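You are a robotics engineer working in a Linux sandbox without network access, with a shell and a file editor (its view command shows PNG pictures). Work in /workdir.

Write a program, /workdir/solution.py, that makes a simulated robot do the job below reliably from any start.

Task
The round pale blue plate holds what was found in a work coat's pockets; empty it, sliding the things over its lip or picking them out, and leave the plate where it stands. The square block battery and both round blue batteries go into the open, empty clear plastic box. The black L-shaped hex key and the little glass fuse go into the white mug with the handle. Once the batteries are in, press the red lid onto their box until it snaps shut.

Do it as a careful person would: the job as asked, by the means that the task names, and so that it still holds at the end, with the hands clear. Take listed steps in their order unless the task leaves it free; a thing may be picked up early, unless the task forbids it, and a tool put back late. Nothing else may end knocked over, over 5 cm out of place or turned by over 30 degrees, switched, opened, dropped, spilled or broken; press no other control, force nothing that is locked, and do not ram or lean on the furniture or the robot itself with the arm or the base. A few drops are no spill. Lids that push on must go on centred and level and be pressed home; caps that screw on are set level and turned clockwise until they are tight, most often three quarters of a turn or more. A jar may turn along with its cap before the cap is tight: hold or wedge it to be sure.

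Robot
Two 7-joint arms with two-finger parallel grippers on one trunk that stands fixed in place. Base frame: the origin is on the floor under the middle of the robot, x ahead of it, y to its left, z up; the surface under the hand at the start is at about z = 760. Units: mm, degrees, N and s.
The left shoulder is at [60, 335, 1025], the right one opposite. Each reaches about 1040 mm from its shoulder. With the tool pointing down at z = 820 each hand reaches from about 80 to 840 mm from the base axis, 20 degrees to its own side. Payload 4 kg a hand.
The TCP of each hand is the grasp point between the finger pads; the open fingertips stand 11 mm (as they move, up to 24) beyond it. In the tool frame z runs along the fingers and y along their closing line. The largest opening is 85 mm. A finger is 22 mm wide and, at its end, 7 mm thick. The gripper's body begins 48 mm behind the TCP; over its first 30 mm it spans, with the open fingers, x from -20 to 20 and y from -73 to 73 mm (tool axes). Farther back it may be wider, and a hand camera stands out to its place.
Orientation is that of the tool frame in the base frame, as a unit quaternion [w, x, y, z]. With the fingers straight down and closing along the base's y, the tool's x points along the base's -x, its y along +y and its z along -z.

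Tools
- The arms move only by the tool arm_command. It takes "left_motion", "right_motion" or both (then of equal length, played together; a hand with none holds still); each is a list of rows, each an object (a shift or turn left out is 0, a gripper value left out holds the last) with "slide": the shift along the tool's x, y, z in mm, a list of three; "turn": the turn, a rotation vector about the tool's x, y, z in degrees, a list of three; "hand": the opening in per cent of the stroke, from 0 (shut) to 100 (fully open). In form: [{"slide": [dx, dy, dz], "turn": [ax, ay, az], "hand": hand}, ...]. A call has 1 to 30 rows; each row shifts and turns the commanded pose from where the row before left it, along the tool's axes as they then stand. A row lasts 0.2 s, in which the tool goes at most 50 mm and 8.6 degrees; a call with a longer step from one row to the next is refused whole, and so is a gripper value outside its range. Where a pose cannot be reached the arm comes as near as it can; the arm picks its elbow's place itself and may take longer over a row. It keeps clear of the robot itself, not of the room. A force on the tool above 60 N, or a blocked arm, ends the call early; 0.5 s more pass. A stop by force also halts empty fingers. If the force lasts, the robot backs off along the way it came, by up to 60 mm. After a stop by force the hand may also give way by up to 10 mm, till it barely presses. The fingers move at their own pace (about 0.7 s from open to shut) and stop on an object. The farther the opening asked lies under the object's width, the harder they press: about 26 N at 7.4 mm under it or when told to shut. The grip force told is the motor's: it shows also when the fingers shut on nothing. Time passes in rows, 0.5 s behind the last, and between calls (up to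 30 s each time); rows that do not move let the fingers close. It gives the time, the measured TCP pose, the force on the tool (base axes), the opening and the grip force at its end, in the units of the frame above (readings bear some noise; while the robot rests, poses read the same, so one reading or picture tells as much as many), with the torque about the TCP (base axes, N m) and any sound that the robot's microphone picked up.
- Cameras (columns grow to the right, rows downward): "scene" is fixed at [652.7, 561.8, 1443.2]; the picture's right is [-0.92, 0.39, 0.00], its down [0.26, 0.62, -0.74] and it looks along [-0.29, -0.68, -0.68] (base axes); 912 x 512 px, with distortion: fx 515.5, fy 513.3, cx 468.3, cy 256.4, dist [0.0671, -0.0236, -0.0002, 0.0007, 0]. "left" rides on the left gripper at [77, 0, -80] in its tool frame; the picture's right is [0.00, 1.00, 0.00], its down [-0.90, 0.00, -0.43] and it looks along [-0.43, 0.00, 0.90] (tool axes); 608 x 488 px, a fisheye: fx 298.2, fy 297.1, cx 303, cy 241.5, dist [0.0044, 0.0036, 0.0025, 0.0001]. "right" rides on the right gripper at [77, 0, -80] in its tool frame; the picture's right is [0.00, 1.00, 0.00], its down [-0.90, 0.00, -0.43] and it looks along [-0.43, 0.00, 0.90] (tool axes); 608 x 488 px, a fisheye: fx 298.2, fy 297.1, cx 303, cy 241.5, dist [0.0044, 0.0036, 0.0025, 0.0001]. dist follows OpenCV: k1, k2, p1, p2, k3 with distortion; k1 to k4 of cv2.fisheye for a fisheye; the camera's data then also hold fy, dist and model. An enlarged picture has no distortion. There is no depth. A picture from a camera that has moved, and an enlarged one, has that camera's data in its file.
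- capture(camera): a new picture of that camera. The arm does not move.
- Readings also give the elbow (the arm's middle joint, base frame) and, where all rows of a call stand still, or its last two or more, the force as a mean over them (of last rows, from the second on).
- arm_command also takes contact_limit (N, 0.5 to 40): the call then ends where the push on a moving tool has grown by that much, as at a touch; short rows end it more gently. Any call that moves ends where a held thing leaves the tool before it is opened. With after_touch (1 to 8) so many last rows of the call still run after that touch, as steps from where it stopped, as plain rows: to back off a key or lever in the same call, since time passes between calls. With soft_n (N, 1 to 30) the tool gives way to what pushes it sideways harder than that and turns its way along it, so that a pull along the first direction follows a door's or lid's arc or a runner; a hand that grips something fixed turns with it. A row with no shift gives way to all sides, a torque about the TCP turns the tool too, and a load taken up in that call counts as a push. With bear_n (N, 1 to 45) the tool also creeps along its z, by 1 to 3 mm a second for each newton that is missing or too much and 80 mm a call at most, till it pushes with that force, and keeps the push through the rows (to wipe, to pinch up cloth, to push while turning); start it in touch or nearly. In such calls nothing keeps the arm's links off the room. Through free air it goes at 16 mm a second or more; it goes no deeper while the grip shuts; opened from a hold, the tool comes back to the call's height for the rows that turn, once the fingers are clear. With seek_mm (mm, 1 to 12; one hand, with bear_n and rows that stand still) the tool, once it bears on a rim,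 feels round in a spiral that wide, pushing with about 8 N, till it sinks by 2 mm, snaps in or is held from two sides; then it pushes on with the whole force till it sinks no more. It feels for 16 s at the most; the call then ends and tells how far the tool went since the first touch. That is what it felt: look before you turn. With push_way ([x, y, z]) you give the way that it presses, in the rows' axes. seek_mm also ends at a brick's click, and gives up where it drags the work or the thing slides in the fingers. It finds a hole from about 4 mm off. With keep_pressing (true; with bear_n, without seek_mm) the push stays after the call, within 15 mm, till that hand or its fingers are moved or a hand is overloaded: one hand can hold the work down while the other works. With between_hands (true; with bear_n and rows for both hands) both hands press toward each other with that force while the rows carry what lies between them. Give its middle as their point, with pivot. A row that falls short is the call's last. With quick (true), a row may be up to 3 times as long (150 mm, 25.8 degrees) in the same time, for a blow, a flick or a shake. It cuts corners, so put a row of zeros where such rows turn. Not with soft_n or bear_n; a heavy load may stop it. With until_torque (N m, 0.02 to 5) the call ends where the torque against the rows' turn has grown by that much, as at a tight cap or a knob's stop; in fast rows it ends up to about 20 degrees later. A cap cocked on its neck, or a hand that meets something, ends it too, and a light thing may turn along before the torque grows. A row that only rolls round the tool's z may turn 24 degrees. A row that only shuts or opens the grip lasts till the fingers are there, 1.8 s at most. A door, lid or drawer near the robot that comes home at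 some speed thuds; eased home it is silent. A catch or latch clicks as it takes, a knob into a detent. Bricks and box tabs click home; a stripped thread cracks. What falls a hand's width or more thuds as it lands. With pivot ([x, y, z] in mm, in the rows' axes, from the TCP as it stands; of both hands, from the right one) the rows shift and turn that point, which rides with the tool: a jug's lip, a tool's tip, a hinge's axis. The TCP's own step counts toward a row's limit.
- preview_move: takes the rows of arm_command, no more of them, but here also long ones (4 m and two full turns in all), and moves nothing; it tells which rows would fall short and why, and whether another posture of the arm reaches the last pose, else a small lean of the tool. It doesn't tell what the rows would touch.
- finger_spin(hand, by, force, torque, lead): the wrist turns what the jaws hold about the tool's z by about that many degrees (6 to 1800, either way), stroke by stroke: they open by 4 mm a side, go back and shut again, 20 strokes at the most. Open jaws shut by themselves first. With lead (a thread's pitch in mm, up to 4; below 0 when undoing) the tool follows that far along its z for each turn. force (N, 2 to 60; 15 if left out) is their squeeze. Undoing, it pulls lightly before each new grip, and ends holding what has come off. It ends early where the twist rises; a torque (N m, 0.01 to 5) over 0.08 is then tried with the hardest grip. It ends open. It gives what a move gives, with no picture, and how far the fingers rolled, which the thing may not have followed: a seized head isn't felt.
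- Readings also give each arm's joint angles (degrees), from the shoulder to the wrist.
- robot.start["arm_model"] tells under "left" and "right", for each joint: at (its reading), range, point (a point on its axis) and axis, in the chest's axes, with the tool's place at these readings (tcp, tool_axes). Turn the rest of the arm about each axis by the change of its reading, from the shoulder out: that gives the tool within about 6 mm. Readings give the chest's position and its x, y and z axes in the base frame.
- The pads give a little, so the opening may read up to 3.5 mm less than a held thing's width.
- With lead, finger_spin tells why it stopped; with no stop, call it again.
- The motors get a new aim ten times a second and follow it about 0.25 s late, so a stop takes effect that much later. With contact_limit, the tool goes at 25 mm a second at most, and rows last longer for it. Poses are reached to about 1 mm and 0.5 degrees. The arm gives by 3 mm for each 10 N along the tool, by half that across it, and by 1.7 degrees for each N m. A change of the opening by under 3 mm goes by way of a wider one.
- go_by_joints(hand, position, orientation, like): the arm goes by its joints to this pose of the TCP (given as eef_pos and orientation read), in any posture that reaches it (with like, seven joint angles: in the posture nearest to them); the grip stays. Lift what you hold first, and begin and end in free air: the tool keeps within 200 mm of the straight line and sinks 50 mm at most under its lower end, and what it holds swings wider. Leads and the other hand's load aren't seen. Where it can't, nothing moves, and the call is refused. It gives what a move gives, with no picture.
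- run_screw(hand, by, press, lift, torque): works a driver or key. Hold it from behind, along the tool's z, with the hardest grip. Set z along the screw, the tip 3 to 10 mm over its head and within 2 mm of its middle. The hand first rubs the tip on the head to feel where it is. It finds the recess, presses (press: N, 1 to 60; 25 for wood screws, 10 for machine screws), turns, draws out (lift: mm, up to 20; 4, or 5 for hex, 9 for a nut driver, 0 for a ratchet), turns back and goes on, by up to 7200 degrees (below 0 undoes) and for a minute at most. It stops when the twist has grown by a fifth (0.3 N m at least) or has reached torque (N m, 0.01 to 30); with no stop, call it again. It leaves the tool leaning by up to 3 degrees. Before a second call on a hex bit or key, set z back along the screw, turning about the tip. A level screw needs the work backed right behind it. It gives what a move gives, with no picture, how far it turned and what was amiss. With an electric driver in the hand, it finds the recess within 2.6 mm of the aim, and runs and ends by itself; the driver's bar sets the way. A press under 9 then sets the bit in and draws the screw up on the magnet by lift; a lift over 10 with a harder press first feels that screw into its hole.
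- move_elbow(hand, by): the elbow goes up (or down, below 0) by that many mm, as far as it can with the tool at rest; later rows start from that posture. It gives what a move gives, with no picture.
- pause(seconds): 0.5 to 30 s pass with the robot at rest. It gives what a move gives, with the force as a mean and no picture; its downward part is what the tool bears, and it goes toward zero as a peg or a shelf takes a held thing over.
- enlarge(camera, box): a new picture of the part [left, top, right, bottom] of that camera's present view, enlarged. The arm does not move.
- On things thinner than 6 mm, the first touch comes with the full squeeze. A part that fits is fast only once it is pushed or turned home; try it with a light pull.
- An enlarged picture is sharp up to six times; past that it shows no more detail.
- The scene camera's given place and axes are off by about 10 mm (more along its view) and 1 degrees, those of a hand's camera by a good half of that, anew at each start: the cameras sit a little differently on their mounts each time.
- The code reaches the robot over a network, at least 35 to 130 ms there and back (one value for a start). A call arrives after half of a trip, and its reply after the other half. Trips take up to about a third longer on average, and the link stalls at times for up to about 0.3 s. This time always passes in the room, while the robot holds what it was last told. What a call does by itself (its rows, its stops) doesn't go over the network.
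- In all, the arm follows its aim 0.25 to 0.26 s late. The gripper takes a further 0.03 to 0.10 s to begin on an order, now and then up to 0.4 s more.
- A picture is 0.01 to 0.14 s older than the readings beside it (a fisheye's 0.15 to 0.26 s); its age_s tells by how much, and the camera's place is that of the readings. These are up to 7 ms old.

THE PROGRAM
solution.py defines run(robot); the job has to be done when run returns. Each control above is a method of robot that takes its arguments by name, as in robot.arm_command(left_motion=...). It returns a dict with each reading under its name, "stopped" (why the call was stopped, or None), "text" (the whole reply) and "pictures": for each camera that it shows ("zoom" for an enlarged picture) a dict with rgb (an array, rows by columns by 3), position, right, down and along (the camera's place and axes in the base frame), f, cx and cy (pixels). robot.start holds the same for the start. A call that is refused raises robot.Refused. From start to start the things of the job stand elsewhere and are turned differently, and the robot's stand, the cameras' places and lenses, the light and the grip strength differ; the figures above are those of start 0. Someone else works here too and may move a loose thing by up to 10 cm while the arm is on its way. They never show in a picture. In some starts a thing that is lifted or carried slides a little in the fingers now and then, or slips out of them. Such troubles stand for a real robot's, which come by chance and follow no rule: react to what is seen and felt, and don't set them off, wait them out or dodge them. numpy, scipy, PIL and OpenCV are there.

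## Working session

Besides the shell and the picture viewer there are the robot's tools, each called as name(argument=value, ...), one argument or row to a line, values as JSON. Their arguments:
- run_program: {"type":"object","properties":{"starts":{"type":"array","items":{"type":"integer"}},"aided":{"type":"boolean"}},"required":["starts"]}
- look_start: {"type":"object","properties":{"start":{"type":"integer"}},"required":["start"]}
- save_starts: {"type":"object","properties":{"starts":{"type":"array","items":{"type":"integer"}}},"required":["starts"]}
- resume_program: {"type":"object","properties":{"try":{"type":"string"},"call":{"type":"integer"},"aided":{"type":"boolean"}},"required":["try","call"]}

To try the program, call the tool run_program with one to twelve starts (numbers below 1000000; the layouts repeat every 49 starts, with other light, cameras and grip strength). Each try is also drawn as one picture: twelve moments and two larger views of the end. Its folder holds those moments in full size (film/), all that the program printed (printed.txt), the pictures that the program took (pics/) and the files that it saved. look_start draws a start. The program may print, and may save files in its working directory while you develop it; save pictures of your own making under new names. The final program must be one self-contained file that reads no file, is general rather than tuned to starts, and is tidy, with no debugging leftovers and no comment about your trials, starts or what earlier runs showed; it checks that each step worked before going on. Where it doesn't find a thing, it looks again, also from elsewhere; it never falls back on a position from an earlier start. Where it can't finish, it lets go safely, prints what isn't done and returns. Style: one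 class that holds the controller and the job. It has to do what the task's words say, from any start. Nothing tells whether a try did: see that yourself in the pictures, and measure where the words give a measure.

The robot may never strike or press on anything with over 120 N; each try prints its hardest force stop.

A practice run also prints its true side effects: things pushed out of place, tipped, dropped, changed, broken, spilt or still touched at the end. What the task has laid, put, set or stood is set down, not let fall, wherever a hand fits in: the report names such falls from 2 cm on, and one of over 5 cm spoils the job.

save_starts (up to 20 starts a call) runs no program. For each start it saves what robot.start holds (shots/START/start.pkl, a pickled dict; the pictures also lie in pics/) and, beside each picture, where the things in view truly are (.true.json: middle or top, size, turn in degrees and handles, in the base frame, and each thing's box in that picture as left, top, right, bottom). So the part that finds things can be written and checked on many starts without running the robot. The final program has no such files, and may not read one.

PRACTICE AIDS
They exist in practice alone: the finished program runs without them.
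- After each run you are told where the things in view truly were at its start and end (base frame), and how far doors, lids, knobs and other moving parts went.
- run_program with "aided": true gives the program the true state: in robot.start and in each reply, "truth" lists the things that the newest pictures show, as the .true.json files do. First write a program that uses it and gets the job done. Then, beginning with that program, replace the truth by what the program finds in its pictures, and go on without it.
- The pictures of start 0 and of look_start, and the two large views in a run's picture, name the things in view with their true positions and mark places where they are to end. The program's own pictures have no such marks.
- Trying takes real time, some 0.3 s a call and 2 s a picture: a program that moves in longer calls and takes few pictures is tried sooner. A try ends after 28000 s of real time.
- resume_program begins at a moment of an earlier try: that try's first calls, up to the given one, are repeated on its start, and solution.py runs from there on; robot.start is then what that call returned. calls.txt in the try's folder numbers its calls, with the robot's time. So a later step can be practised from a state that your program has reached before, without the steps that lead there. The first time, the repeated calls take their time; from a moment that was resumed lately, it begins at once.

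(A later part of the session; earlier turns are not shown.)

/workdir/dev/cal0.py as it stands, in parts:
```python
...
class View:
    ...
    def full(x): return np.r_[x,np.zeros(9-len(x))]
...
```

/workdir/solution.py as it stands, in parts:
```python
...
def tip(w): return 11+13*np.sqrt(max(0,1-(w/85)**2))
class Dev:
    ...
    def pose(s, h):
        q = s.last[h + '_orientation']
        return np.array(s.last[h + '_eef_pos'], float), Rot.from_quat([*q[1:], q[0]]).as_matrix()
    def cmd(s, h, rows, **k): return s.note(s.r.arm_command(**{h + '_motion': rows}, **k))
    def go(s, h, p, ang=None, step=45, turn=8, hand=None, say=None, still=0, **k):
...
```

```bash
cd /workdir
cat > dev/p_head.py <<'EOF'
"""Empty the pocket plate: batteries into the box, fuse and key into the mug, lid onto the box.

Units are mm, degrees and N in the base frame. A tool attitude is (yaw, pitch): at (0, 0) the
fingers point down and the camera is on the robot's side; a positive pitch raises the camera.
"""
from types import SimpleNamespace

import cv2
import numpy as np
from scipy.optimize import least_squares, minimize
from scipy.spatial.transform import Rotation

TABLE = 760.0
UP = np.array([0.0, 0.0, 1.0])
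SIDE = {'left': 1, 'right': -1}
STROKE = 85.0
TIP = 24.0                      # from the TCP to the ends of nearly shut fingers
FINGER = 11.0                   # half of a finger's width
WRIST = 309.5                   # from the wrist's centre to the TCP
CAMERA = np.array([77.0, 0.0, -80.0])

# Shapes of the things; heights count from what they stand on.
PLATE = SimpleNamespace(radius=113.0, rim=28.0, floor=4.3, flat=65.0, slope=0.48)
MUG = SimpleNamespace(radius=39.0, rim=95.0, floor=7.0)
BOX = SimpleNamespace(length=162.0, width=90.0, corner=22.0, rim=60.6, floor=4.0)
LID = SimpleNamespace(length=170.0, width=98.0, corner=26.0, top=27.0, recess=23.0, skirt=10.0,
                      border=12.0, seated=4.6)
BLOCK = (48.0, 26.0, 18.0)
CELL = (50.0, 14.0, 14.0)
FUSE = (32.0, 6.3, 6.3)
KEY = (95.0, 36.0, 5.0)
NAMES = {'block': 'the block battery', 'cell': 'a round battery', 'fuse': 'the glass fuse',
         'key': 'the hex key'}


def heading(yaw):
    """Level unit vector that is turned by yaw from the x axis."""
    return np.array([np.cos(np.radians(yaw)), np.sin(np.radians(yaw)), 0.0])


def spin(yaw, pitch=0.0, roll=0.0):
    return Rotation.from_euler('ZYX', [yaw, pitch, roll], degrees=True).as_matrix()


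def attitude(yaw, pitch=0.0, roll=0.0):
    """The tool's axes, as columns."""
    return spin(yaw, pitch, roll) @ np.diag([-1.0, 1.0, -1.0])


def nearest(angle, to, period=360.0):
    """The angle, give or take whole periods, that lies nearest to another."""
    return to + (angle - to + period / 2) % period - period / 2


def at_height(point, z):
    return np.array([point[0], point[1], z], float)


def apart(a, b):
    """Level distance between two points."""
    return float(np.hypot(a[0] - b[0], a[1] - b[1]))


def lattice(*spans):
    """All combinations of the given coordinates, one point to a row."""
    return np.stack(np.meshgrid(*spans, indexing='ij'), -1).reshape(-1, len(spans)).astype(float)


def project(view, points):
    """Pixels of points in a hand camera's fisheye picture."""
    local = (points - view.place) @ view.axes
    off = np.hypot(local[..., 0], local[..., 1]) + 1e-9
    angle = np.arctan2(off, local[..., 2])
    bent = angle * np.polyval([*view.dist[::-1], 1.0], np.minimum(angle, 1.6) ** 2)
    return local[..., :2] * (bent / off)[..., None] * view.focal + view.centre


def rays(view, pixels):
    """Directions in which a hand camera sees the pixels."""
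    flat = (pixels - view.centre) / view.focal
    bent = np.linalg.norm(flat, axis=-1) + 1e-9
    angle = bent
    for _ in range(5):
        angle = bent / np.polyval([*view.dist[::-1], 1.0], angle ** 2)
    local = np.concatenate([flat * (np.sin(angle) / bent)[..., None], np.cos(angle)[..., None]], -1)
    return local @ view.axes.T


def sample(image, pixels):
    """Values of an image at an array of pixels, zero outside it."""
    grid = pixels.reshape(-1, pixels.shape[-2], 2).astype(np.float32)
    values = cv2.remap(image, grid, None, cv2.INTER_LINEAR, borderMode=cv2.BORDER_CONSTANT)
    return values.reshape(pixels.shape[:-1] + image.shape[2:])


EOF
cat > dev/p_move.py <<'EOF'
class Job:
    """Drives the arms, finds the things in the hand cameras' pictures and does the job."""

    def __init__(self, robot):
        self.robot = robot
        self.reading = dict(robot.start)
        self.snapped = False
        self.yaw = {hand: 0.0 for hand in SIDE}
        self.mount = {hand: np.zeros(6) for hand in SIDE}
        self.survey = []
        self.plate = self.box = self.mug = self.lid = None
        self.misses = []
        self.lost_at = None

    # ------------------------------------------------------------------ arms

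    def call(self, control, **arguments):
        reply = getattr(self.robot, control)(**arguments)
        self.reading.update(reply)
        if any(line.startswith('heard') and 'snap' in line for line in reply['text'].splitlines()):
            self.snapped = True
        return reply

    def place(self, hand):
        return np.array(self.reading[hand + '_eef_pos'], float)

    def axes(self, hand):
        w, x, y, z = self.reading[hand + '_orientation']
        return Rotation.from_quat([x, y, z, w]).as_matrix()

    def angles(self, hand):
        """Yaw, pitch and roll of the tool, the yaw counted as the wrist is wound."""
        angles = Rotation.from_matrix(self.axes(hand) @ attitude(0)).as_euler('ZYX', degrees=True)
        self.yaw[hand] = angles[0] = nearest(angles[0], self.yaw[hand])
        return angles

    def width(self, hand):
        return self.reading[hand + '_width']

    @staticmethod
    def easy_yaw(hand, yaw, period=360.0):
        """The equivalent yaw that keeps the wrist farthest from its stops."""
        return nearest(yaw, SIDE[hand] * (145 if period == 360 else 105), period)

    @staticmethod
    def strain(hand, place, angles):
        """By how far a pose lies outside the arm's comfortable reach."""
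        wrist = place - WRIST * attitude(*angles)[:, 2]
        span = np.linalg.norm(wrist - [60, 335 * SIDE[hand], 1025])
        winding = SIDE[hand] * angles[0]
        return max(0.0, span - 720, 275 - span) + max(0.0, -5 - winding, winding - 290)

    def move_hands(self, goals, step=45.0, opening=None, **options):
        """Straight moves to {hand: (place, angles)}; gives the reason for a stop, or None."""
        legs = {}
        for hand, (place, angles) in goals.items():
            start = self.angles(hand)
            end = start if angles is None else np.r_[angles, 0.0][:3]
            legs[hand] = place - self.place(hand), start, end
        count = max(max(np.linalg.norm(shift) / step, np.linalg.norm(end - start) / 7.5, 1)
                    for shift, start, end in legs.values())
        count = int(np.ceil(count))
        motions = {}
        for hand, (shift, start, end) in legs.items():
            frames = [attitude(*between) for between in np.linspace(start, end, count + 1)]
            motions[hand] = [{'slide': (a.T @ shift / count).tolist(),
                              'turn': Rotation.from_matrix(a.T @ b).as_rotvec(degrees=True).tolist()}
                             for a, b in zip(frames, frames[1:])]
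            if opening is not None:
                motions[hand][0]['hand'] = 100 * opening / STROKE
        for first in range(0, count, 22):
            rows = {hand + '_motion': motion[first:first + 22] for hand, motion in motions.items()}
            stopped = self.call('arm_command', **rows, **options)['stopped']
            for hand in goals:
                self.angles(hand)
            if stopped:
                return stopped
        return None

    def move(self, hand, place, angles=None, **options):
        return self.move_hands({hand: (np.asarray(place, float), angles)}, **options)

    def shift(self, hand, by, **options):
        return self.move(hand, self.place(hand) + by, **options)

    def settle(self, hand, place, angles=None, within=0.7, **options):
        """Move, then trim until the measured place is right; tells whether it got there."""
        if self.move(hand, place, angles, **options):
            return False
        for _ in range(5):
            error = place - self.place(hand)
            if np.linalg.norm(error) < within or self.shift(hand, 0.8 * error):
                break
        return np.linalg.norm(place - self.place(hand)) < within + 2

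    def travel(self, hand, place, angles, height, **options):
        """Go to a pose without passing under the given height on the way."""
        here = self.place(hand)
        if here[2] < height - 5 and apart(here, place) > 25:
            if self.move(hand, at_height(here, height), step=30):
                return False
        over = at_height(place, max(height, place[2]) if apart(here, place) > 25 else place[2])
        if self.move(hand, over, angles, **options):
            return False
        if np.linalg.norm(place - self.place(hand)) > 8 and self.move(hand, place, angles, step=30):
            return False
        return np.linalg.norm(place - self.place(hand)) < 15

    def lower(self, hand, z, past, limit=2.5, step=1.0):
        """Go down, by `past` beyond z at most, until the tool touches; gives the height over z.

        A stop well above z is tried once more, as the force's noise can pass for a touch.
        """
        goal = at_height(self.place(hand), z - past)
        for _ in range(2):
            stopped = self.move(hand, goal, step=step, contact_limit=limit)
            if not stopped or 'left the tool' in stopped or self.place(hand)[2] < z + 1.2:
                break
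        return self.place(hand)[2] - z

    def grip(self, hand, opening):
        row = {'hand': float(np.clip(100 * opening / STROKE, 0, 100))}
        self.call('arm_command', **{hand + '_motion': [row]})
        return self.width(hand)

    def holds(self, hand, width):
        return abs(self.width(hand) - width) < 2.5 and self.reading[hand + '_gripper_force'] > 4

    def park(self, hand):
        """Take a hand up and to its own side, out of the other one's way."""
        self.travel(hand, np.array([380.0, 380.0 * SIDE[hand], 1080.0]), (SIDE[hand] * 90, 0), 980)

EOF
cat > dev/p_see0.py <<'EOF'
    # --------------------------------------------------------------- cameras

    def view_of(self, hand, picture):
        """A hand camera's picture with its corrected pose and the part that the gripper leaves free."""
        view = SimpleNamespace(
            hand=hand, rgb=picture['rgb'], dist=np.array(picture['dist']),
            focal=np.array([picture['f'], picture['fy']]), centre=np.array([picture['cx'], picture['cy']]),
            told=(np.array(picture['position'], float),
                  np.stack([picture['right'], picture['down'], picture['along']], 1)),
            tool=(self.place(hand), self.axes(hand)), opening=self.width(hand))
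        self.correct(view, self.mount[hand])
        return view

    @staticmethod
    def correct(view, mount):
        place, axes = view.told
        view.place = place + axes @ mount[:3]
        view.axes = axes @ Rotation.from_rotvec(mount[3:], degrees=True).as_matrix()

    def look(self, *hands):
        """New views of the given hands' cameras, taken at rest."""
        self.call('pause', seconds=0.5)
        return [self.view_of(hand, self.call('capture', camera=hand)['pictures'][hand]) for hand in hands]

    def viewpoint(self, hand, target, height, yaw, pitch=20.0, aside=(0.0, 0.0)):
        """Tool pose with the camera at that height over the target, clear of the fingers."""
        eye = target + height * UP + np.r_[aside, 0.0]
        return eye - attitude(yaw, pitch) @ CAMERA, (yaw, pitch)

    def look_at(self, hand, target, height, yaw, aside=(0.0, 0.0), opening=None):
        poses = [self.viewpoint(hand, target, height, yaw + turn, pitch, aside)
                 for turn in (0, 45, -45, 90, -90) for pitch in (20, 5, 35)]
        place, angles = min(poses, key=lambda pose: self.strain(hand, *pose))
        self.travel(hand, place, angles, TABLE + 150, opening=opening)
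        return self.look(hand)

    def survey_bench(self):
        """Look round with both hands; the views also tell how the cameras sit on their mounts."""
        spots = {'left': self.plate + [40, 230, 0], 'right': self.plate + [10, -150, 0]}
        for x, y, z, yaw, pitch in ((30, 0, 270, 0, 0), (60, 0, 220, 10, 25), (0, 0, 180, 45, 5),
                                    (0, 30, 250, 90, 20), (-20, 0, 170, 135, 10), (-30, 0, 230, 180, -5),
                                    (0, 0, 200, 100, -8)):
            self.move_hands({hand: (spot + [x, SIDE[hand] * y, z], (SIDE[hand] * yaw, pitch))
                             for hand, spot in spots.items()})
            self.survey += self.look(*SIDE)
        for hand, spot in spots.items():
            self.calibrate(hand, [view for view in self.survey if view.hand == hand], spot)

EOF
cat > dev/p_job.py <<'EOF'
    # --------------------------------------------------------------- picking

    def ground(self, points):
        """Height of the plate or the table under the points."""
        radius = np.hypot(points[..., 0] - self.plate[0], points[..., 1] - self.plate[1])
        dish = PLATE.floor + PLATE.slope * np.maximum(0, radius - PLATE.flat)
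        return TABLE + np.where(radius < PLATE.radius, dish, 0)

    @staticmethod
    def body(thing):
        """Points that cover a thing's top."""
        length, width, height = thing.size
        if thing.kind == 'key':
            legs = [lattice(np.arange(0, length, 2.0), [-2.5, 2.5]),
                    lattice([length - 5, length], thing.side * np.arange(0, width - 2, 2.0))]
            flat = np.vstack(legs)
        else:
            flat = lattice(np.linspace(-length / 2, length / 2, 25), np.linspace(-width / 2, width / 2, 7))
        return thing.at + np.c_[flat, np.full(len(flat), height / 2)] @ spin(thing.yaw).T

    def grasps(self, hand, thing):
        """The ways to take a thing. Thin ones are pinched by the low corners of leaning fingers."""
        length, width, height = thing.size
        base = thing.at[2] - height / 2
        if thing.kind == 'key':
            ways = [(along, turn, pitch, height) for along in (14, 19) for turn, pitch in ((180, 20), (0, -20))]
        elif thing.kind == 'fuse':
            ways = [(along, turn, 20, width) for along in (0, -4, 4) for turn in (0, 180)]
        elif height > 40:
            ways = [(0, turn, 0, width if turn % 180 == 0 else length) for turn in (0, 180, 90, 270)]
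        else:
            ways = [(along, turn, 0, width) for along in (0, -7, 7, -13, 13) for turn in (0, 180)]
        for rank, (along, turn, pitch, across) in enumerate(ways):
            angles = (self.easy_yaw(hand, thing.yaw + turn), pitch)
            hang = 0.0 if pitch else max(1.7, height - 22)
            tips = at_height(thing.at + along * heading(thing.yaw), base + hang)
            place = tips + FINGER * abs(np.sin(np.radians(pitch))) * UP - TIP * attitude(*angles)[:, 2]
            yield SimpleNamespace(place=place, angles=angles, tips=tips, across=across, rank=rank, hang=hang,
                                  opening=across + (9.5 if pitch else 13 if height < 40 else 18))

    def trouble(self, hand, grasp, others):
        """How badly a grasp fits between the other things, on the plate's slope and into the reach."""
        frame, half = spin(grasp.angles[0]), grasp.opening / 2
        cost = 0.15 * grasp.rank + 0.5 * self.strain(hand, grasp.place, grasp.angles)
        cost += 0.004 * abs(grasp.angles[0] - 110 * SIDE[hand])
        for other in others:
            local = np.abs((self.body(other) - grasp.tips) @ frame)
            rise = other.at[2] + other.size[2] / 2 - grasp.tips[2]
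            if rise > 0:
                spread = (22, half + 33) if rise > 35 else (FINGER, half + 8)
                gap = np.max(local[:, :2] - spread, axis=1).min()
                cost += 2 * np.clip(2.5 - gap, 0, 6)
        ends = lattice([-FINGER, 0, FINGER], [-half - 7, half + 7], [0])
        ends[:, 2] = np.sin(np.radians(-grasp.angles[1])) * ends[:, 0]
        ends = grasp.tips + ends @ frame.T - ends[:, 2].min() * UP
        cost += max(0.0, np.max(self.ground(ends) - ends[:, 2])) * (3 if grasp.angles[1] else 1)
        return cost + 4 * sum(np.linalg.norm(place - grasp.place) < 3 and abs(yaw - grasp.angles[0]) < 15
                              for place, yaw in self.misses)

    def pick(self, hand, thing, others):
        """Take a thing, looking once more from just above it; gives the grasp, or None."""
        for _ in range(3):
            grasp = min(self.grasps(hand, thing), key=lambda way: self.trouble(hand, way, others))
            hover = grasp.place - 65 * attitude(*grasp.angles)[:, 2]
            self.travel(hand, hover, grasp.angles, TABLE + 140, opening=grasp.opening)
            seen = self.find_again(self.look(hand), thing)
            if seen is None:
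                return None
            steady = apart(seen.at, thing.at) < 4 and abs(seen.yaw - thing.yaw) < 8
            thing = seen
            if steady:
                break
        else:
            return None
        grasp = min(self.grasps(hand, thing), key=lambda way: np.linalg.norm(way.place - grasp.place)
                    + abs(way.angles[0] - grasp.angles[0]))
        grasp.thing = thing
        thin = grasp.angles[1] != 0
        clear = thing.size[2] - grasp.hang + 4
        self.settle(hand, grasp.place + clear * UP, grasp.angles, step=20, contact_limit=8)
        short = self.lower(hand, grasp.place[2], 5 if thin else 0, 2.5 if thin else 4, 1 if thin else 3)
        if short < (3 if thin else 6):
            self.grip(hand, max(2.0, grasp.across - 8))
            grasp.taken = self.place(hand), self.axes(hand)
            if self.holds(hand, grasp.across):
                self.shift(hand, 20 * UP, step=7)
        if self.holds(hand, grasp.across):
            return grasp
        self.misses.append((grasp.place, grasp.angles[0]))
        self.grip(hand, grasp.opening)
        self.shift(hand, 60 * UP, step=15)
        return None

    def carry(self, hand, grasp, place, angles, height):
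        """Travel with a thing in hand; tells whether it is still held."""
        self.travel(hand, place, angles, height, step=35)
        return self.still_held(hand, grasp)

    def still_held(self, hand, grasp):
        if self.holds(hand, grasp.across):
            return True
        self.lost_at = self.place(hand)
        return False

    # --------------------------------------------------------------- placing

    def aim_at_box(self, hand, grasp):
        """Bring the held thing beside the box's middle and see where the box stands now."""
        for _ in range(3):
            yaw = self.easy_yaw(hand, self.box.yaw + 90, 180)
            place = at_height(self.box.at + 45 * heading(yaw), self.box.at[2] + 85)
            if not self.carry(hand, grasp, place, (yaw, 0), place[2] - 15):
                return None
            view = self.look(hand)
            before, found = self.box, self.update('box', hand, view)
            if found and apart(before.at, self.box.at) < 20 and abs(before.yaw - self.box.yaw) < 20:
                return view
        return None

    def put_in_box(self, hand, grasp):
        """Set a battery down on a free part of the box's floor, the fingers closing along the box."""
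        view = self.aim_at_box(hand, grasp)
        if view is None:
            return False
        along = heading(self.box.yaw)
        taken = [(thing.at - self.box.at) @ along for thing in self.find_in_box(view)]
        slots = (32, -32, 16, -16, 0) if grasp.thing.size[2] > 40 else (-30, -4, 22, 30, 8, -17)
        slot = max(slots, key=lambda slot: min([25.0] + [abs(slot - other) for other in taken]))
        angles = (nearest(self.box.yaw + 90, self.angles(hand)[0], 180), 0)
        middle = attitude(*angles) @ grasp.taken[1].T @ (grasp.thing.at - grasp.taken[0])
        floor = self.box.at[2] - BOX.rim + BOX.floor
        place = at_height(self.box.at + slot * along, floor + grasp.thing.size[2] / 2) - middle
        self.settle(hand, place + 66 * UP, angles, within=2)
        self.move(hand, place + 22 * UP, step=5, contact_limit=5)
        short = self.lower(hand, place[2], 12, 3, 2)
        if not self.still_held(hand, grasp) or short > 25:
            self.shift(hand, 70 * UP, step=20)
            return False
        self.grip(hand, grasp.across + 7)
        self.shift(hand, 75 * UP, step=20)
        return True

    def aim_at_mug(self, hand, grasp, yaw):
        """Bring the held thing near the mug and see where the mug stands now."""
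        for _ in range(3):
            poses = [(at_height(self.mug.at + 60 * heading(yaw), self.mug.at[2] + 75), (yaw, pitch))
                     for pitch in (grasp.angles[1], 10, 0, 30)]
            place, angles = min(poses, key=lambda pose: self.strain(hand, *pose))
            if not self.carry(hand, grasp, place, angles, place[2]):
                return None
            view = self.look(hand)
            before, found = self.mug, self.update('mug', hand, view)
            if found and apart(before.at, self.mug.at) < 20:
                return view
        return None

    def put_fuse_in_mug(self, hand, grasp):
        """Lower the fuse into the mug as far as the hand fits, and let it go there."""
        if self.aim_at_mug(hand, grasp, self.easy_yaw(hand, -90)) is None:
            return False
        leans = [(self.easy_yaw(hand, yaw), pitch) for pitch in (0, 6, -6, 12, -12) for yaw in (-90, -135, -180)]
        angles = min(leans, key=lambda lean: self.strain(hand, self.mug.at - 22 * UP, lean))
        place = self.mug.at + 5 * attitude(*angles)[:, 2]
        self.move(hand, place + 50 * UP, angles, step=25)
        self.settle(hand, place + 32 * UP, angles, within=1.5)
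        self.move(hand, place - 5 * UP, step=5, contact_limit=4)
        short = self.lower(hand, self.mug.at[2] - 22, 3, 2.5, 2)
        if not self.still_held(hand, grasp) or short > 15:
            self.shift(hand, 70 * UP, step=20)
            return False
        self.shift(hand, 2 * UP)
        self.grip(hand, grasp.across + 3.5)
        self.shift(hand, 85 * UP, step=20)
        return True

    def put_key_in_mug(self, hand, grasp):
        """Turn the key bend down and stand it on the mug's floor."""
        lean = np.sign(grasp.angles[1])
        poses = [(self.easy_yaw(hand, yaw + (0 if lean > 0 else 180)), -55 * lean)
                 for yaw in (-100, -120, -140, -80, -160)]
        angles = min(poses, key=lambda pose: self.strain(hand, self.mug.at + 100 * UP, pose)
                     + self.strain(hand, self.mug.at, pose))
        view = self.aim_at_mug(hand, grasp, angles[0])
        if view is None:
            return False
        key = self.key_in_hand(view[0], grasp) @ attitude(*angles).T
        middle = (key.min(axis=0) + key.max(axis=0)) / 2
        place = at_height(self.mug.at - middle, self.mug.at[2] - MUG.rim + MUG.floor - key[:, 2].min())
        self.shift(hand, 45 * UP)
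        if not self.carry(hand, grasp, place + 115 * UP, angles, place[2] + 115):
            return False
        self.settle(hand, place + 98 * UP, angles, within=1.5)
        self.move(hand, place + 15 * UP, step=5, contact_limit=4)
        short = self.lower(hand, place[2], 8, 3, 2)
        if not self.still_held(hand, grasp) or short > 25:
            self.shift(hand, 110 * UP, step=20)
            return False
        self.grip(hand, 14)
        self.shift(hand, 20 * UP - 40 * self.axes(hand)[:, 2], step=10)
        self.shift(hand, 90 * UP, step=30)
        return True

    def stow(self, hand, kind, put):
        """Move one thing of a kind to its place, trying again after a miss or a slip."""
        for _ in range(7):
            thing, others = self.locate(hand, kind)
            if thing is None:
                return False
            grasp = self.pick(hand, thing, others)
            for _ in range(3):
                if grasp is None or not self.still_held(hand, grasp):
                    break
                if put(hand, grasp):
                    self.lost_at = None
                    return True
        return False

    # ------------------------------------------------------------------- lid

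    def lid_grasp(self, hand):
        """The pinch on the middle of a long side's border that is easiest to reach."""
        ways = []
        for turn in (0, 180):
            inward = heading(self.lid.yaw + turn - 90)
            tips = self.lid.at - (LID.width - LID.border) / 2 * inward - (LID.top - LID.recess) * UP
            for flip in (0, 180):
                for pitch in (20, 25, 30, 35, 40, 45):
                    angles = (self.easy_yaw(hand, self.lid.yaw + flip), pitch)
                    axes = attitude(*angles)
                    corner = (TIP - 0.8) * axes[:, 2] - FINGER * axes[:, 0]
                    place = tips - corner + 4 * heading(angles[0])
                    cost = self.strain(hand, place, angles) + self.strain(hand, place + 110 * UP, angles)
                    cost += 0.1 * pitch + 0.02 * abs(angles[0] - 90) + 0.02 * place[0]
                    ways.append(SimpleNamespace(place=place, angles=angles, across=LID.border, cost=cost))
        return min(ways, key=lambda way: way.cost)

    def pick_lid(self, hand):
        """Pinch the lid's border with the fingers just off the recess, so that it does not tip."""
        for _ in range(3):
            grasp = self.lid_grasp(hand)
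            self.travel(hand, grasp.place - 75 * attitude(*grasp.angles)[:, 2], grasp.angles, TABLE + 150,
                        opening=30)
            before, found = self.lid, self.update('lid', hand, self.look(hand))
            if found and apart(before.at, self.lid.at) < 10 and abs(before.yaw - self.lid.yaw) < 10:
                break
        else:
            return None
        grasp = self.lid_grasp(hand)
        self.settle(hand, grasp.place + 8 * UP, grasp.angles, step=20, contact_limit=8)
        short = self.lower(hand, grasp.place[2], 5, 2)
        self.settle(hand, grasp.place + (short + 1) * UP, within=0.45)
        self.grip(hand, 8)
        if self.holds(hand, grasp.across):
            self.grip(hand, 0)
            place, axes = self.place(hand), self.axes(hand)
            grasp.lid = axes.T @ (self.lid.at - place), axes.T @ spin(self.lid.yaw)
            self.shift(hand, 20 * UP, step=5)
        if self.holds(hand, grasp.across):
            return grasp
        self.grip(hand, 24)
        self.shift(hand, 60 * UP, step=15)
        return None

    def lid_over_box(self, hand, grasp, gap):
        """Tool pose that has the held lid level over the box, its skirt `gap` above the rim."""
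        middle, frame = grasp.lid
        poses = []
        for turn in (0, 180):
            axes = spin(self.box.yaw + turn) @ frame.T
            angles = Rotation.from_matrix(axes @ attitude(0)).as_euler('ZYX', degrees=True)
            angles[0] = self.easy_yaw(hand, angles[0])
            poses.append((self.box.at + (gap + LID.top - LID.skirt) * UP - axes @ middle, angles))
        return min(poses, key=lambda pose: self.strain(hand, *pose) + 0.1 * abs(pose[1][0] - 85))

    def lay_lid(self, hand, grasp):
        """Carry the lid to the box, see both once more, and set it down on the rim."""
        for _ in range(3):
            place, angles = self.lid_over_box(hand, grasp, 40)
            outward = attitude(*angles) @ grasp.lid[0] * [1, 1, 0]
            beside = place + 2.2 * outward + 60 * heading(angles[0])
            if not self.carry(hand, grasp, beside, angles, beside[2] + 5):
                return False
            view = self.look(hand)
            grasp.lid = self.lid_in_hand(view[0], grasp.lid)
            before, found = self.box, self.update('box', hand, view)
            if found and apart(before.at, self.box.at) < 20 and abs(before.yaw - self.box.yaw) < 20:
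                break
        else:
            return False
        place, angles = self.lid_over_box(hand, grasp, 0)
        self.move(hand, place + 30 * UP, angles, step=25)
        self.settle(hand, place + 13 * UP, angles, within=0.6)
        self.lower(hand, place[2], 6, 3, 2)
        if not self.still_held(hand, grasp):
            return False
        self.shift(hand, 0.8 * UP)
        self.grip(hand, 17)
        self.shift(hand, 30 * UP, step=10)
        return True

    def press_lid(self, hand):
        """Press on the lid's middle, feeling round for its seat if it lies high, until it snaps."""
        seat = self.box.at[2] + LID.seated + TIP
        for _ in range(3):
            angles = (self.easy_yaw(hand, self.box.yaw, 180), 0)
            self.travel(hand, at_height(self.box.at, seat + 75) + 30 * heading(angles[0]), angles, seat + 30,
                        opening=0)
            lid = self.lid_on_box(self.look(hand))
            if lid is None:
                return False
            self.move(hand, at_height(lid.at, seat + 22), step=20)
            if self.lower(hand, seat + 18, 22, 2.5, 2) + 18 > 1.5:
                self.call('arm_command', **{hand + '_motion': [{}] * 3}, bear_n=12, seek_mm=7)
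            if self.place(hand)[2] < seat + 1.5:
                self.call('arm_command', **{hand + '_motion': [{}] * 8}, bear_n=30)
            home = abs(self.place(hand)[2] - seat) < 2.5
            self.shift(hand, 40 * UP, step=15)
            if home and self.snapped:
                return True
        return False

    def close_box(self, hand):
        for _ in range(5):
            grasp = self.pick_lid(hand)
            if grasp is not None and self.lay_lid(hand, grasp) and self.press_lid(hand):
                return True
        return False

    # ------------------------------------------------------------------- job

    def run(self):
        self.find_plate()
        self.survey_bench()
        self.find_targets()
        self.park('right')
        for kind in ('cell', 'cell', 'block'):
            print(kind, self.stow('left', kind, self.put_in_box))
        self.park('left')
        print('fuse', self.stow('right', 'fuse', self.put_fuse_in_mug))
        print('key', self.stow('right', 'key', self.put_key_in_mug))
        self.look_at('right', self.mug.at, 170, -90, (0, -15), STROKE)
        self.park('right')
        print('lid', self.close_box('left'))
        self.park('left')


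EOF
cat > dev/wrap_aided.py <<'EOF'
import pickle,sys,inspect
np.set_printoptions(precision=1,suppress=True,linewidth=200)
TN={'block':'block battery','cell':'aa battery','fuse':'glass fuse','key':'hex key','box':'food box','mug':'mug','lid':'lid'}
class Log(Job):
    n=0; truth=None
    def call(self,control,**a):
        r=Job.call(self,control,**a)
        if r.get('truth'): self.truth=r['truth']; self.known.update({x['name']:x for x in r['truth']})
        if control=='arm_command':
            h='left' if 'left_motion' in a else 'right'
            who=[f.function for f in inspect.stack(0)[1:7] if f.function not in('move_hands','move','call','shift')][:2]
            heard=[l for l in r['text'].splitlines() if l.startswith('heard') or 'short' in l]
            print('  %5.1f %s %-28s'%(r['time_s'],h[0],'<'.join(who)),self.place(h),self.angles(h).round(),'w',self.width(h),'g',r[h+'_gripper_force'],'Fz',r[h+'_wrist_force'][2],(r['stopped'] or '').split('): ')[-1][:45],*heard)
        return r
    def view_of(self,hand,picture):
        v=Job.view_of(self,hand,picture); st=[f.function for f in inspect.stack(0)[1:7] if f.function not in('look','<listcomp>','look_at','view_of')]
        v.tag='%02d_%s_%s'%(self.n,st[0],hand[0]); self.n+=1
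        d={k:x for k,x in vars(v).items()}; d['truth']=self.truth; d['known']=dict(self.known); d['mount']=self.mount[hand].copy(); d['rgb']=cv2.imencode('.png',v.rgb[:,:,::-1])[1]
        pickle.dump(d,open('v%s.pkl'%v.tag,'wb')); return v
    def __init__(self,robot):
        Job.__init__(self,robot); self.truth=robot.start.get('truth'); self.known={x['name']:x for x in self.truth or []}
class Aided(Log):
    def conv(self,kind,x):
        c=np.array(x['centre'],float); yaw=x.get('yaw',0); lo,hi=x['foot_top_z']
        if kind=='box': return SimpleNamespace(at=at_height(c,826.6),yaw=nearest(yaw,self.box.yaw if self.box else 90,180))
        if kind=='lid': return SimpleNamespace(at=at_height(c,hi),yaw=nearest(yaw,self.lid.yaw if self.lid else 90,180))
        if kind=='mug': return SimpleNamespace(at=at_height(c-17*heading(yaw),855),yaw=0)
        size={'cell':CELL,'fuse':FUSE,'key':KEY,'block':(26,18,48) if hi-lo>40 else (48,26,18) if hi-lo<22 else (48,18,26)}[kind]
        t=SimpleNamespace(kind=kind,at=c,yaw=yaw,size=size,side=1 if x.get('tilt',0)<90 else -1)
        if kind=='key': t.at=c-47.5*heading(yaw)-t.side*15.3*heading(yaw+90)
        if abs(self.ground(t.at)+size[2]/2-c[2])<2.5: t.at[2]=self.ground(t.at)+size[2]/2
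        return t
    def things(self): return [self.conv(k,x) for k in NAMES for x in self.truth if x['name']==TN[k]]
    def inside(self,t): return (apart(t.at,self.box.at)<60 and t.kind in('cell','block')) or apart(t.at,self.mug.at)<50
    def find_plate(self):
        for h in SIDE: self.view_of(h,self.robot.start['pictures'][h])
        self.plate=at_height(np.array(self.known['block battery']['centre'])-[31.5,-35,0],TABLE)
    def calibrate(self,*a): pass
    def find_targets(self):
        for k in('box','mug','lid'):
            if TN[k] in self.known: setattr(self,k,self.conv(k,self.known[TN[k]]))
        if self.lid is None: self.lid=SimpleNamespace(at=self.plate+[213,-82,27],yaw=90)
    def update(self,k,hand,view):
        t=self.conv(k,self.known[TN[k]])
        if apart(t.at,getattr(self,k).at)>5: print('MOVED',k,getattr(self,k),t)
        setattr(self,k,t); return True
    def locate(self,hand,kind):
        for yaw,aside in ((90,(0,-50)),(90,(45,25)))[:2 if kind in('fuse','cell') else 1]:
            self.look_at(hand,self.plate,210,SIDE[hand]*yaw,(aside[0],aside[1]*SIDE[hand]*-1),STROKE)
        if self.lost_at is not None: self.look_at(hand,at_height(self.lost_at,TABLE),260,SIDE[hand]*90,opening=STROKE)
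        T=self.things(); c=[t for t in T if t.kind==kind and not self.inside(t)]
        print('LOCATE',kind,[(t.kind,t.at-self.plate,t.yaw) for t in T])
        if not c: return None,None
        t=min(c,key=lambda t:min(self.trouble(hand,g,[o for o in T if o is not t]) for g in self.grasps(hand,t)))
        return t,[o for o in T if o is not t]
    def find_again(self,views,thing):
        c=[t for t in self.things() if t.kind==thing.kind and apart(t.at,thing.at)<15]
        if not c: print('MOVED',thing); return None
        t=c[0]
        if t.kind!='key': t.yaw=nearest(t.yaw,thing.yaw,180)
        return t
    def find_in_box(self,view): return [t for t in self.things() if apart(t.at,self.box.at)<80 and t.at[2]<815]
    def key_in_hand(self,view,grasp):
        p,R=grasp.taken; k=(self.body(grasp.thing)-2.5*UP-p)@R
        print('KEY in hand',self.known['hex key'],'expected',(lambda q:(q.min(0)+q.max(0))/2)(k@self.axes('right').T+self.place('right'))); return k
    def lid_in_hand(self,view,lid):
        print('LID in hand',self.known['lid'],'expected',self.place('left')+self.axes('left')@lid[0]-8.5*UP); return lid
    def lid_on_box(self,view):
        print('LID on box',self.known['lid'],self.known['food box']); t=self.conv('lid',self.known['lid'])
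        return t if apart(t.at,self.box.at)<25 else None
def run(robot):
    Aided(robot).run()
EOF
cat dev/p_head.py dev/p_move.py dev/p_see0.py dev/p_job.py dev/wrap_aided.py > solution.py; python -c "import solution"
```

```text
(no output)
```

run_program(
  starts=[3],
  aided=true,
)

```text
start 3: the program ran to its end; ended at 294 s after 224 calls; force stops 0; side effects: none; picture: runs/023_start3/film.png
truly, at the start (base frame, mm): block battery middle [379.0, -53.0, 788.0], turned -90.0 degrees; food box middle [440.0, 290.0, 797.0], turned -90.0 degrees; aa battery middle [328.0, 6.0, 771.0], turned -94.0 degrees; aa battery middle [297.0, -32.0, 772.0], turned -88.0 degrees; glass fuse middle [389.0, 17.0, 767.0], turned -90.0 degrees; mug middle [254.0, -290.0, 807.0], turned 112.0 degrees; hex key middle [351.0, -20.0, 767.0], turned 0.0 degrees; lid middle [560.0, -100.0, 778.0], turned -90.0 degrees; plate middle [347.0, -18.0, 774.0], turned -90.0 degrees; extension lead coupler middle [482.0, 29.0, 768.0], turned -57.0 degrees; kitchen scale tare button middle [484.0, -345.0, 779.0], slid to -0.0 (shut 0.0, open 2.0); kitchen scale middle [570.0, -290.0, 769.0], turned -90.0 degrees; black extension lead middle [401.0, 122.0, 765.0]; tweezer leaf middle [290.0, 311.0, 767.0], turned to 3.2 degrees (shut 3.0, open 0.0); bent tweezers middle [295.0, 319.0, 763.0], turned 41.0 degrees; old toothbrush middle [248.0, 251.0, 771.0], turned -79.0 degrees
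truly, at the end (base frame, mm): food box middle [440.0, 290.0, 796.0], turned -90.0 degrees; glass fuse middle [252.0, -308.0, 770.0], turned -153.0 degrees; mug middle [255.0, -290.0, 807.0], turned 113.0 degrees; hex key middle [259.0, -314.0, 809.0], turned 85.0 degrees; lid middle [440.0, 289.0, 827.0], turned -90.0 degrees; flex bracket middle [336.0, 388.0, 770.0], turned -90.0 degrees; kitchen scale tare button middle [484.0, -345.0, 779.0], slid to -0.0 (shut 0.0, open 2.0); sensor ribbon middle [311.0, 453.0, 775.0]; opened phone middle [307.0, 397.0, 767.0], turned -90.0 degrees; screen flex cable middle [294.0, 378.0, 770.0], turned -90.0 degrees; used cotton swab middle [409.0, 437.0, 765.0], turned -69.0 degrees; silicone repair mat middle [368.0, 428.0, 763.0], turned -90.0 degrees; board flex cable middle [293.0, 399.0, 770.0], turned -90.0 degrees; phone battery middle [295.0, 397.0, 768.0], turned -90.0 degrees; syringe middle [423.0, 477.0, 771.0], turned -4.0 degrees; tweezer leaf middle [290.0, 311.0, 767.0], turned to 3.2 degrees (shut 3.0, open 0.0)
truly, parts that move: kitchen scale tare button slides from 0 (shut) to 2 (open) mm: -0 at the start, -0 to -0 on the way, -0 at the end; tweezer leaf turns from 3 (shut) to 0 (open) degrees: 3.2 at the start, 3.2 to 3.2 on the way, 3.2 at the end; screwdriver swivel cap turns from 0 (shut) to 360 (open) degrees: 0 at the start, 0 to 0 on the way, 0 at the end; syringe plunger slides from 0 (shut) to 42 (open) mm: -0 at the start, -0 to -0 on the way, -0 at the end
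0.] w 12.2 g 35.1 Fz -0.8 
  262.0 l travel<carry                 [517.  -99.6 911.2] [90. 20.  0.] w 12.2 g 34.7 Fz -0.7 
  266.0 l travel<carry                 [492.2 347.  913.9] [90. 20.  0.] w 12.2 g 34.8 Fz -0.2 
LID in hand {'name': 'lid', 'centre': [535.0, 346.0, 882.0], 'size': [170.0, 98.0, 17.0], 'yaw': -90.0, 'tilt': 0, 'foot_top_z': [874.0, 891.0]} expected [535.  345.4 882.2]
  269.6 l lay_lid<close_box            [397.9 291.6 896.9] [90. 20.  0.] w 12.2 g 35.5 Fz -0.3 
  270.4 l settle<lay_lid               [396.1 292.5 879.6] [90. 20.  0.] w 12.2 g 34.9 Fz -1.0 
  271.1 l settle<lay_lid               [398.2 291.9 880.1] [90. 20.  0.] w 12.2 g 34.8 Fz -0.4 
  271.9 l settle<lay_lid               [396.9 292.2 879.1] [90. 20.  0.] w 12.2 g 34.7 Fz -0.5 
  272.8 l settle<lay_lid               [396.6 291.2 880.1] [90. 20.  0.] w 12.2 g 34.7 Fz -0.4 
  273.6 l settle<lay_lid               [397.  292.4 878.8] [90. 20.  0.] w 12.2 g 35.0 Fz -0.3 
  274.5 l settle<lay_lid               [396.8 291.4 879.7] [90. 20.  0.] w 12.2 g 34.8 Fz -0.5 
  277.5 l lower<lay_lid                [397.3 292.4 863.1] [90. 20.  0.] w 12.2 g 34.7 Fz 0.4 the force on the tool changed by as much as w
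  278.3 l lay_lid<close_box            [397.3 291.8 864.4] [90. 20.  0.] w 12.2 g 35.4 Fz -0.7 
  279.3 l grip<lay_lid                 [397.3 291.8 864.4] [90. 20.  0.] w 16.6 g 0.1 Fz 0.9 
  280.6 l lay_lid<close_box            [397.4 291.2 894.2] [90. 20.  0.] w 16.6 g 0.1 Fz 0.6 
  281.8 l travel<press_lid             [440.7 319.9 930.3] [90. -0. -0.] w 0.1 g 28.0 Fz 0.4 
LID on box {'name': 'lid', 'centre': [440.0, 289.0, 827.0], 'size': [170.0, 98.0, 17.0], 'yaw': -90.0, 'tilt': 0, 'foot_top_z': [818.0, 835.0]} {'name': 'food box', 'centre': [440.0, 290.0, 796.0], 'size': [162.0, 90.0, 61.0], 'yaw': -90.0, 'tilt': 0, 'foot_top_z': [766.0, 827.0]}
  284.5 l press_lid<close_box          [439.5 289.6 877.8] [90. -0. -0.] w 0.1 g 28.7 Fz 0.3 
  287.8 l lower<press_lid              [439.9 289.5 855.4] [90. -0. -0.] w 0.1 g 24.9 Fz 1.1 the force on the tool changed by as much as w heard: snap
  290.1 l press_lid<close_box          [440.1 289.4 854.6] [90.  0. -0.] w 0.1 g 25.3 Fz 29.3 
  291.2 l press_lid<close_box          [439.9 289.7 880.9] [90. -0. -0.] w 0.1 g 28.7 Fz 0.7 
lid True
  292.6 l travel<park                  [438.9 289.7 980.4] [90. -0. -0.] w 0.1 g 27.7 Fz 0.5 
  294.2 l travel<park                  [ 378.8  379.3 1079.9] [90.  0.  0.] w 0.1 g 28.0 Fz -1.2
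```

```bash
cd /workdir; grep -v "settle<" runs/023_start3/printed.txt | cut -c1-150 | sed 's/the force on the tool changed by as much as w/TOUCH/' | awk 'NR<=34 || (NR>62 && NR<=112)'
```

```text
    1.3 l survey_bench<run             [ 416.   210.7 1028.7] [-0.  0.  0.] w 84.8 g 0.2 Fz 0.4 
    4.0 l survey_bench<run             [448.1 211.9 980.8] [10. 25.  0.] w 84.8 g 0.1 Fz 0.1 
    7.2 l survey_bench<run             [387.2 213.4 941. ] [45.  5. -0.] w 84.8 g 0.0 Fz 0.0 
   10.6 l survey_bench<run             [ 388.9  240.9 1009.5] [90. 20.  0.] w 84.8 g 0.1 Fz 0.2 
   14.1 l survey_bench<run             [367.3 213.4 930.8] [135.  10.  -0.] w 84.8 g 0.0 Fz 0.3 
   17.6 l survey_bench<run             [357.9 211.4 989.5] [180.  -5.  -0.] w 84.8 g 0.0 Fz -0.2 
   21.7 l survey_bench<run             [387.4 211.9 959.7] [100.  -8.  -0.] w 84.8 g 0.0 Fz 0.0 
   23.9 r travel<park                  [ 358.6 -167.6  981.6] [-100.   -8.    0.] w 85.2 g 0.0 Fz -1.0 
   26.5 r travel<park                  [ 377.7 -379.5 1078.4] [-90.  -0.  -0.] w 85.2 g 0.1 Fz 0.8 
   27.9 l travel<look_at               [347.4  78.  911.2] [90. 20.  0.] w 84.8 g 0.0 Fz -1.0 
   28.9 l travel<look_at               [347.7  75.9 867. ] [90. 20.  0.] w 84.8 g 0.1 Fz 0.3 
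   31.1 l travel<look_at               [348.   75.4 911.4] [90. 20. -0.] w 84.8 g 0.1 Fz 0.8 
   32.3 l travel<look_at               [391.4   2.1 908.3] [90. 20.  0.] w 84.8 g 0.0 Fz 0.1 
   33.3 l travel<look_at               [393.6   2.6 868.9] [90. 20. -0.] w 84.8 g 0.0 Fz -0.7 
LOCATE cell [('block', array([ 31.5, -35. ,  28.3]), -90.0), ('cell', array([-19.5,  24. ,  11.3]), -94.0), ('cell', array([-50.5, -14. ,  11.3]), -88
   35.5 l travel<pick                  [393.9   2.1 900. ] [90. 20. -0.] w 84.8 g 0.1 Fz 1.0 
   36.9 l travel<pick                  [327.4   6.4 900.4] [86.  0.  0.] w 27.2 g 0.0 Fz 0.4 
   37.9 l travel<pick                  [328.5   4.6 854.8] [86.  0. -0.] w 27.2 g 0.0 Fz 0.7 
   46.6 l lower<pick                   [329.2   6.  790.5] [86. -0. -0.] w 27.2 g 0.1 Fz -0.2 
   48.4 l grip<pick                    [329.2   5.9 790.7] [86. -0. -0.] w 14.2 g 29.7 Fz -0.4 
   49.6 l pick<stow                    [329.3   6.1 811.1] [86. -0. -0.] w 14.2 g 30.2 Fz 0.1 
   50.8 l travel<carry                 [331.7   6.3 895.7] [86. -0.  0.] w 14.2 g 30.2 Fz -0.5 
   54.0 l travel<carry                 [392.3 289.4 912.4] [180.  -0.  -0.] w 14.2 g 29.5 Fz -0.2 
   58.6 l put_in_box<stow              [438.3 260.2 817.5] [180.   0.   0.] w 14.2 g 30.3 Fz 0.0 
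   62.0 l lower<put_in_box             [438.9 260.6 796.5] [180.   0.   0.] w 14.2 g 30.1 Fz 0.0 TOUCH
   63.0 l grip<put_in_box              [438.9 260.6 796.5] [180.   0.   0.] w 20.8 g 0.1 Fz 1.0 
   64.4 l put_in_box<stow              [439.3 262.  872.4] [180.   0.   0.] w 20.8 g 0.1 Fz -0.8 
cell True
   65.6 l travel<look_at               [439.1 261.1 910.2] [180.   0.   0.] w 20.8 g 0.0 Fz 0.6 
   68.8 l travel<look_at               [346.3  78.9 908.8] [90. 20. -0.] w 85.2 g 0.2 Fz 0.0 
   69.8 l travel<look_at               [348.1  76.1 869. ] [90. 20.  0.] w 85.2 g 0.0 Fz -0.1 
   72.0 l travel<look_at               [349.6  74.5 909.9] [90. 20.  0.] w 85.2 g 0.0 Fz 0.3 
   73.1 l travel<look_at               [394.4   1.1 910.3] [90. 20.  0.] w 85.2 g 0.1 Fz 0.5 
   74.1 l travel<look_at               [391.1   4.  868.6] [90. 20.  0.] w 85.2 g 0.0 Fz 0.0 
  140.5 l grip<put_in_box              [439.9 321.9 821.6] [180.   0.   0.] w 25.6 g 0.0 Fz -0.5 
  141.9 l put_in_box<stow              [441.4 321.9 895.7] [180.   0.   0.] w 25.6 g 0.0 Fz -0.3 
block True
  143.1 l travel<park                  [441.5 322.8 978.9] [180.   0.   0.] w 25.6 g 0.1 Fz -0.3 
  146.3 l travel<park                  [ 379.   380.1 1081.9] [90.  0.  0.] w 25.6 g 0.0 Fz -0.8 
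  148.5 r travel<look_at               [ 346.8 -114.3  909.8] [-90.  20.  -0.] w 85.2 g 0.0 Fz 0.3 
  149.5 r travel<look_at               [ 348.9 -113.5  869.5] [-90.  20.   0.] w 85.2 g 0.0 Fz 0.2 
  151.8 r travel<look_at               [ 347.7 -112.1  909.3] [-90.  20.   0.] w 85.2 g 0.0 Fz -0.6 
  153.5 r travel<look_at               [391.  -37.  911.8] [-90.  20.   0.] w 85.2 g 0.1 Fz -0.1 
  155.3 r travel<look_at               [395.5 -38.3 868. ] [-90.  20.  -0.] w 85.2 g 0.1 Fz -0.4 
LOCATE fuse [('block', array([ 91.5, 340. ,  34. ]), 0.0), ('cell', array([ 91.5, 275. ,  17. ]), 2.0), ('cell', array([ 92.5, 300. ,  17. ]), 0.0), (
  157.5 r travel<pick                  [394.1 -39.1 899.2] [-90.  20.   0.] w 85.2 g 0.1 Fz -0.2 
  158.8 r travel<pick                  [387.6 -14.4 900.5] [-90.  20.  -0.] w 15.8 g 0.1 Fz -0.6 
  159.8 r travel<pick                  [389.1 -12.9 851.6] [-90.  20.  -0.] w 15.8 g 0.1 Fz -0.8 
  167.8 r lower<pick                   [389.6   8.2 790.6] [-90.  20.  -0.] w 15.8 g 0.1 Fz 1.2 TOUCH
  168.8 r grip<pick                    [389.6   8.2 790.6] [-90.  20.  -0.] w 6.4 g 14.1 Fz 0.3 
  170.0 r pick<stow                    [389.4   9.  811.4] [-90.  20.  -0.] w 6.4 g 13.7 Fz -0.1 
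  171.6 r travel<carry                 [390.3   7.6 930.1] [-90.  20.  -0.] w 6.4 g 13.6 Fz 0.7 
  174.6 r travel<carry                 [ 259.9 -367.4  930.6] [-90.  20.   0.] w 6.4 g 13.8 Fz -0.7 
  178.6 r put_fuse_in_mug<stow         [ 258.  -304.7  897.9] [-135.  -12.    0.] w 6.4 g 13.3 Fz 0.9 
  181.6 r put_fuse_in_mug<stow         [ 260.8 -306.5  845.4] [-135.  -12.   -0.] w 6.4 g 13.4 Fz -0.7 
  183.3 r lower<put_fuse_in_mug        [ 261.  -306.   837.1] [-135.  -12.   -0.] w 6.4 g 13.7 Fz 1.8 TOUCH
  184.4 r lower<put_fuse_in_mug        [ 261.  -306.   837.1] [-135.  -12.   -0.] w 6.4 g 12.7 Fz 0.9 TOUCH
  185.2 r put_fuse_in_mug<stow         [ 261.2 -306.2  839.2] [-135.  -12.   -0.] w 6.4 g 13.6 Fz 0.1 
  186.5 r grip<put_fuse_in_mug         [ 261.3 -306.2  839.2] [-135.  -12.   -0.] w 9.8 g 0.0 Fz 0.2 
  188.3 r put_fuse_in_mug<stow         [ 261.3 -307.2  924.7] [-135.  -12.   -0.] w 9.8 g 0.0 Fz -0.4 
fuse True
  191.2 r travel<look_at               [ 346.2 -112.1  908.2] [-90.  20.  -0.] w 85.4 g 0.2 Fz 0.7 
  192.2 r travel<look_at               [ 347.7 -113.7  868.2] [-90.  20.   0.] w 85.4 g 0.1 Fz 0.7 
LOCATE key [('block', array([ 91.5, 340. ,  34. ]), 0.0), ('cell', array([ 91.5, 275. ,  17. ]), 2.0), ('cell', array([ 92.5, 300. ,  17. ]), 0.0), ('
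  194.4 r travel<pick                  [ 348.2 -113.2  899.8] [-90.  20.   0.] w 85.4 g 0.1 Fz 0.6 
  197.9 r travel<pick                  [288.4 -35.9 900.5] [-180.   20.   -0.] w 14.5 g 0.1 Fz 0.4 
  199.7 r travel<pick                  [287.4 -35.6 852.3] [-180.   20.   -0.] w 14.5 g 0.1 Fz -0.1 
  209.4 r lower<pick                   [310.5 -35.  790.6] [-180.   20.   -0.] w 14.7 g 0.1 Fz 1.7 TOUCH
  210.4 r grip<pick                    [310.4 -35.  790.8] [-180.   20.   -0.] w 5.6 g 14.2 Fz 0.3 
  211.7 r pick<stow                    [310.  -36.3 810.4] [-180.   20.   -0.] w 5.6 g 15.1 Fz -0.5 
  213.2 r travel<carry                 [311.8 -35.9 930.1] [-180.   20.    0.] w 5.6 g 14.7 Fz -0.9 
  218.3 r travel<carry                 [ 248.  -362.4  929.7] [-100.   20.   -0.] w 5.6 g 14.4 Fz -0.4 
KEY in hand {'name': 'hex key', 'centre': [240.0, -319.0, 905.0], 'size': [95.0, 36.0, 5.0], 'yaw': 80.0, 'tilt': 0, 'foot_top_z': [902.0, 907.0], 'ha
  220.3 r put_key_in_mug<stow          [ 247.8 -363.6  974.4] [-100.   20.   -0.] w 5.6 g 14.5 Fz -0.2 
  224.1 r travel<carry                 [ 275.  -297.4  975.3] [-100.  -55.    0.] w 5.6 g 14.5 Fz 0.6 
  229.7 r put_key_in_mug<stow          [ 274.6 -298.5  875.1] [-99. -55.  -1.] w 5.6 g 13.9 Fz 0.9 
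  232.3 r lower<put_key_in_mug         [ 274.6 -299.   858.1] [-99. -55.  -1.] w 5.6 g 14.1 Fz -0.1 TOUCH
  233.3 r grip<put_key_in_mug          [ 274.4 -299.2  858.3] [-99. -55.  -1.] w 13.7 g 0.0 Fz 0.4 
  235.1 r put_key_in_mug<stow          [ 280.7 -264.9  901.2] [-99. -55.  -1.] w 13.9 g 0.0 Fz 0.6 
  236.3 r put_key_in_mug<stow          [ 280.2 -266.3  991.4] [-99. -55.  -1.] w 13.9 g 0.0 Fz 0.3 
key True
  239.7 r travel<look_at               [ 261.  -365.3  924.5] [-90.  20.  -0.] w 85.1 g 0.1 Fz -0.7 
  241.9 r travel<park                  [ 259.6 -366.9  981.5] [-90.  19.   0.] w 85.1 g 0.1 Fz -1.1 
  243.3 r travel<park                  [ 381.3 -380.2 1079.5] [-90.   0.  -0.] w 85.1 g 0.0 Fz 1.1 
```

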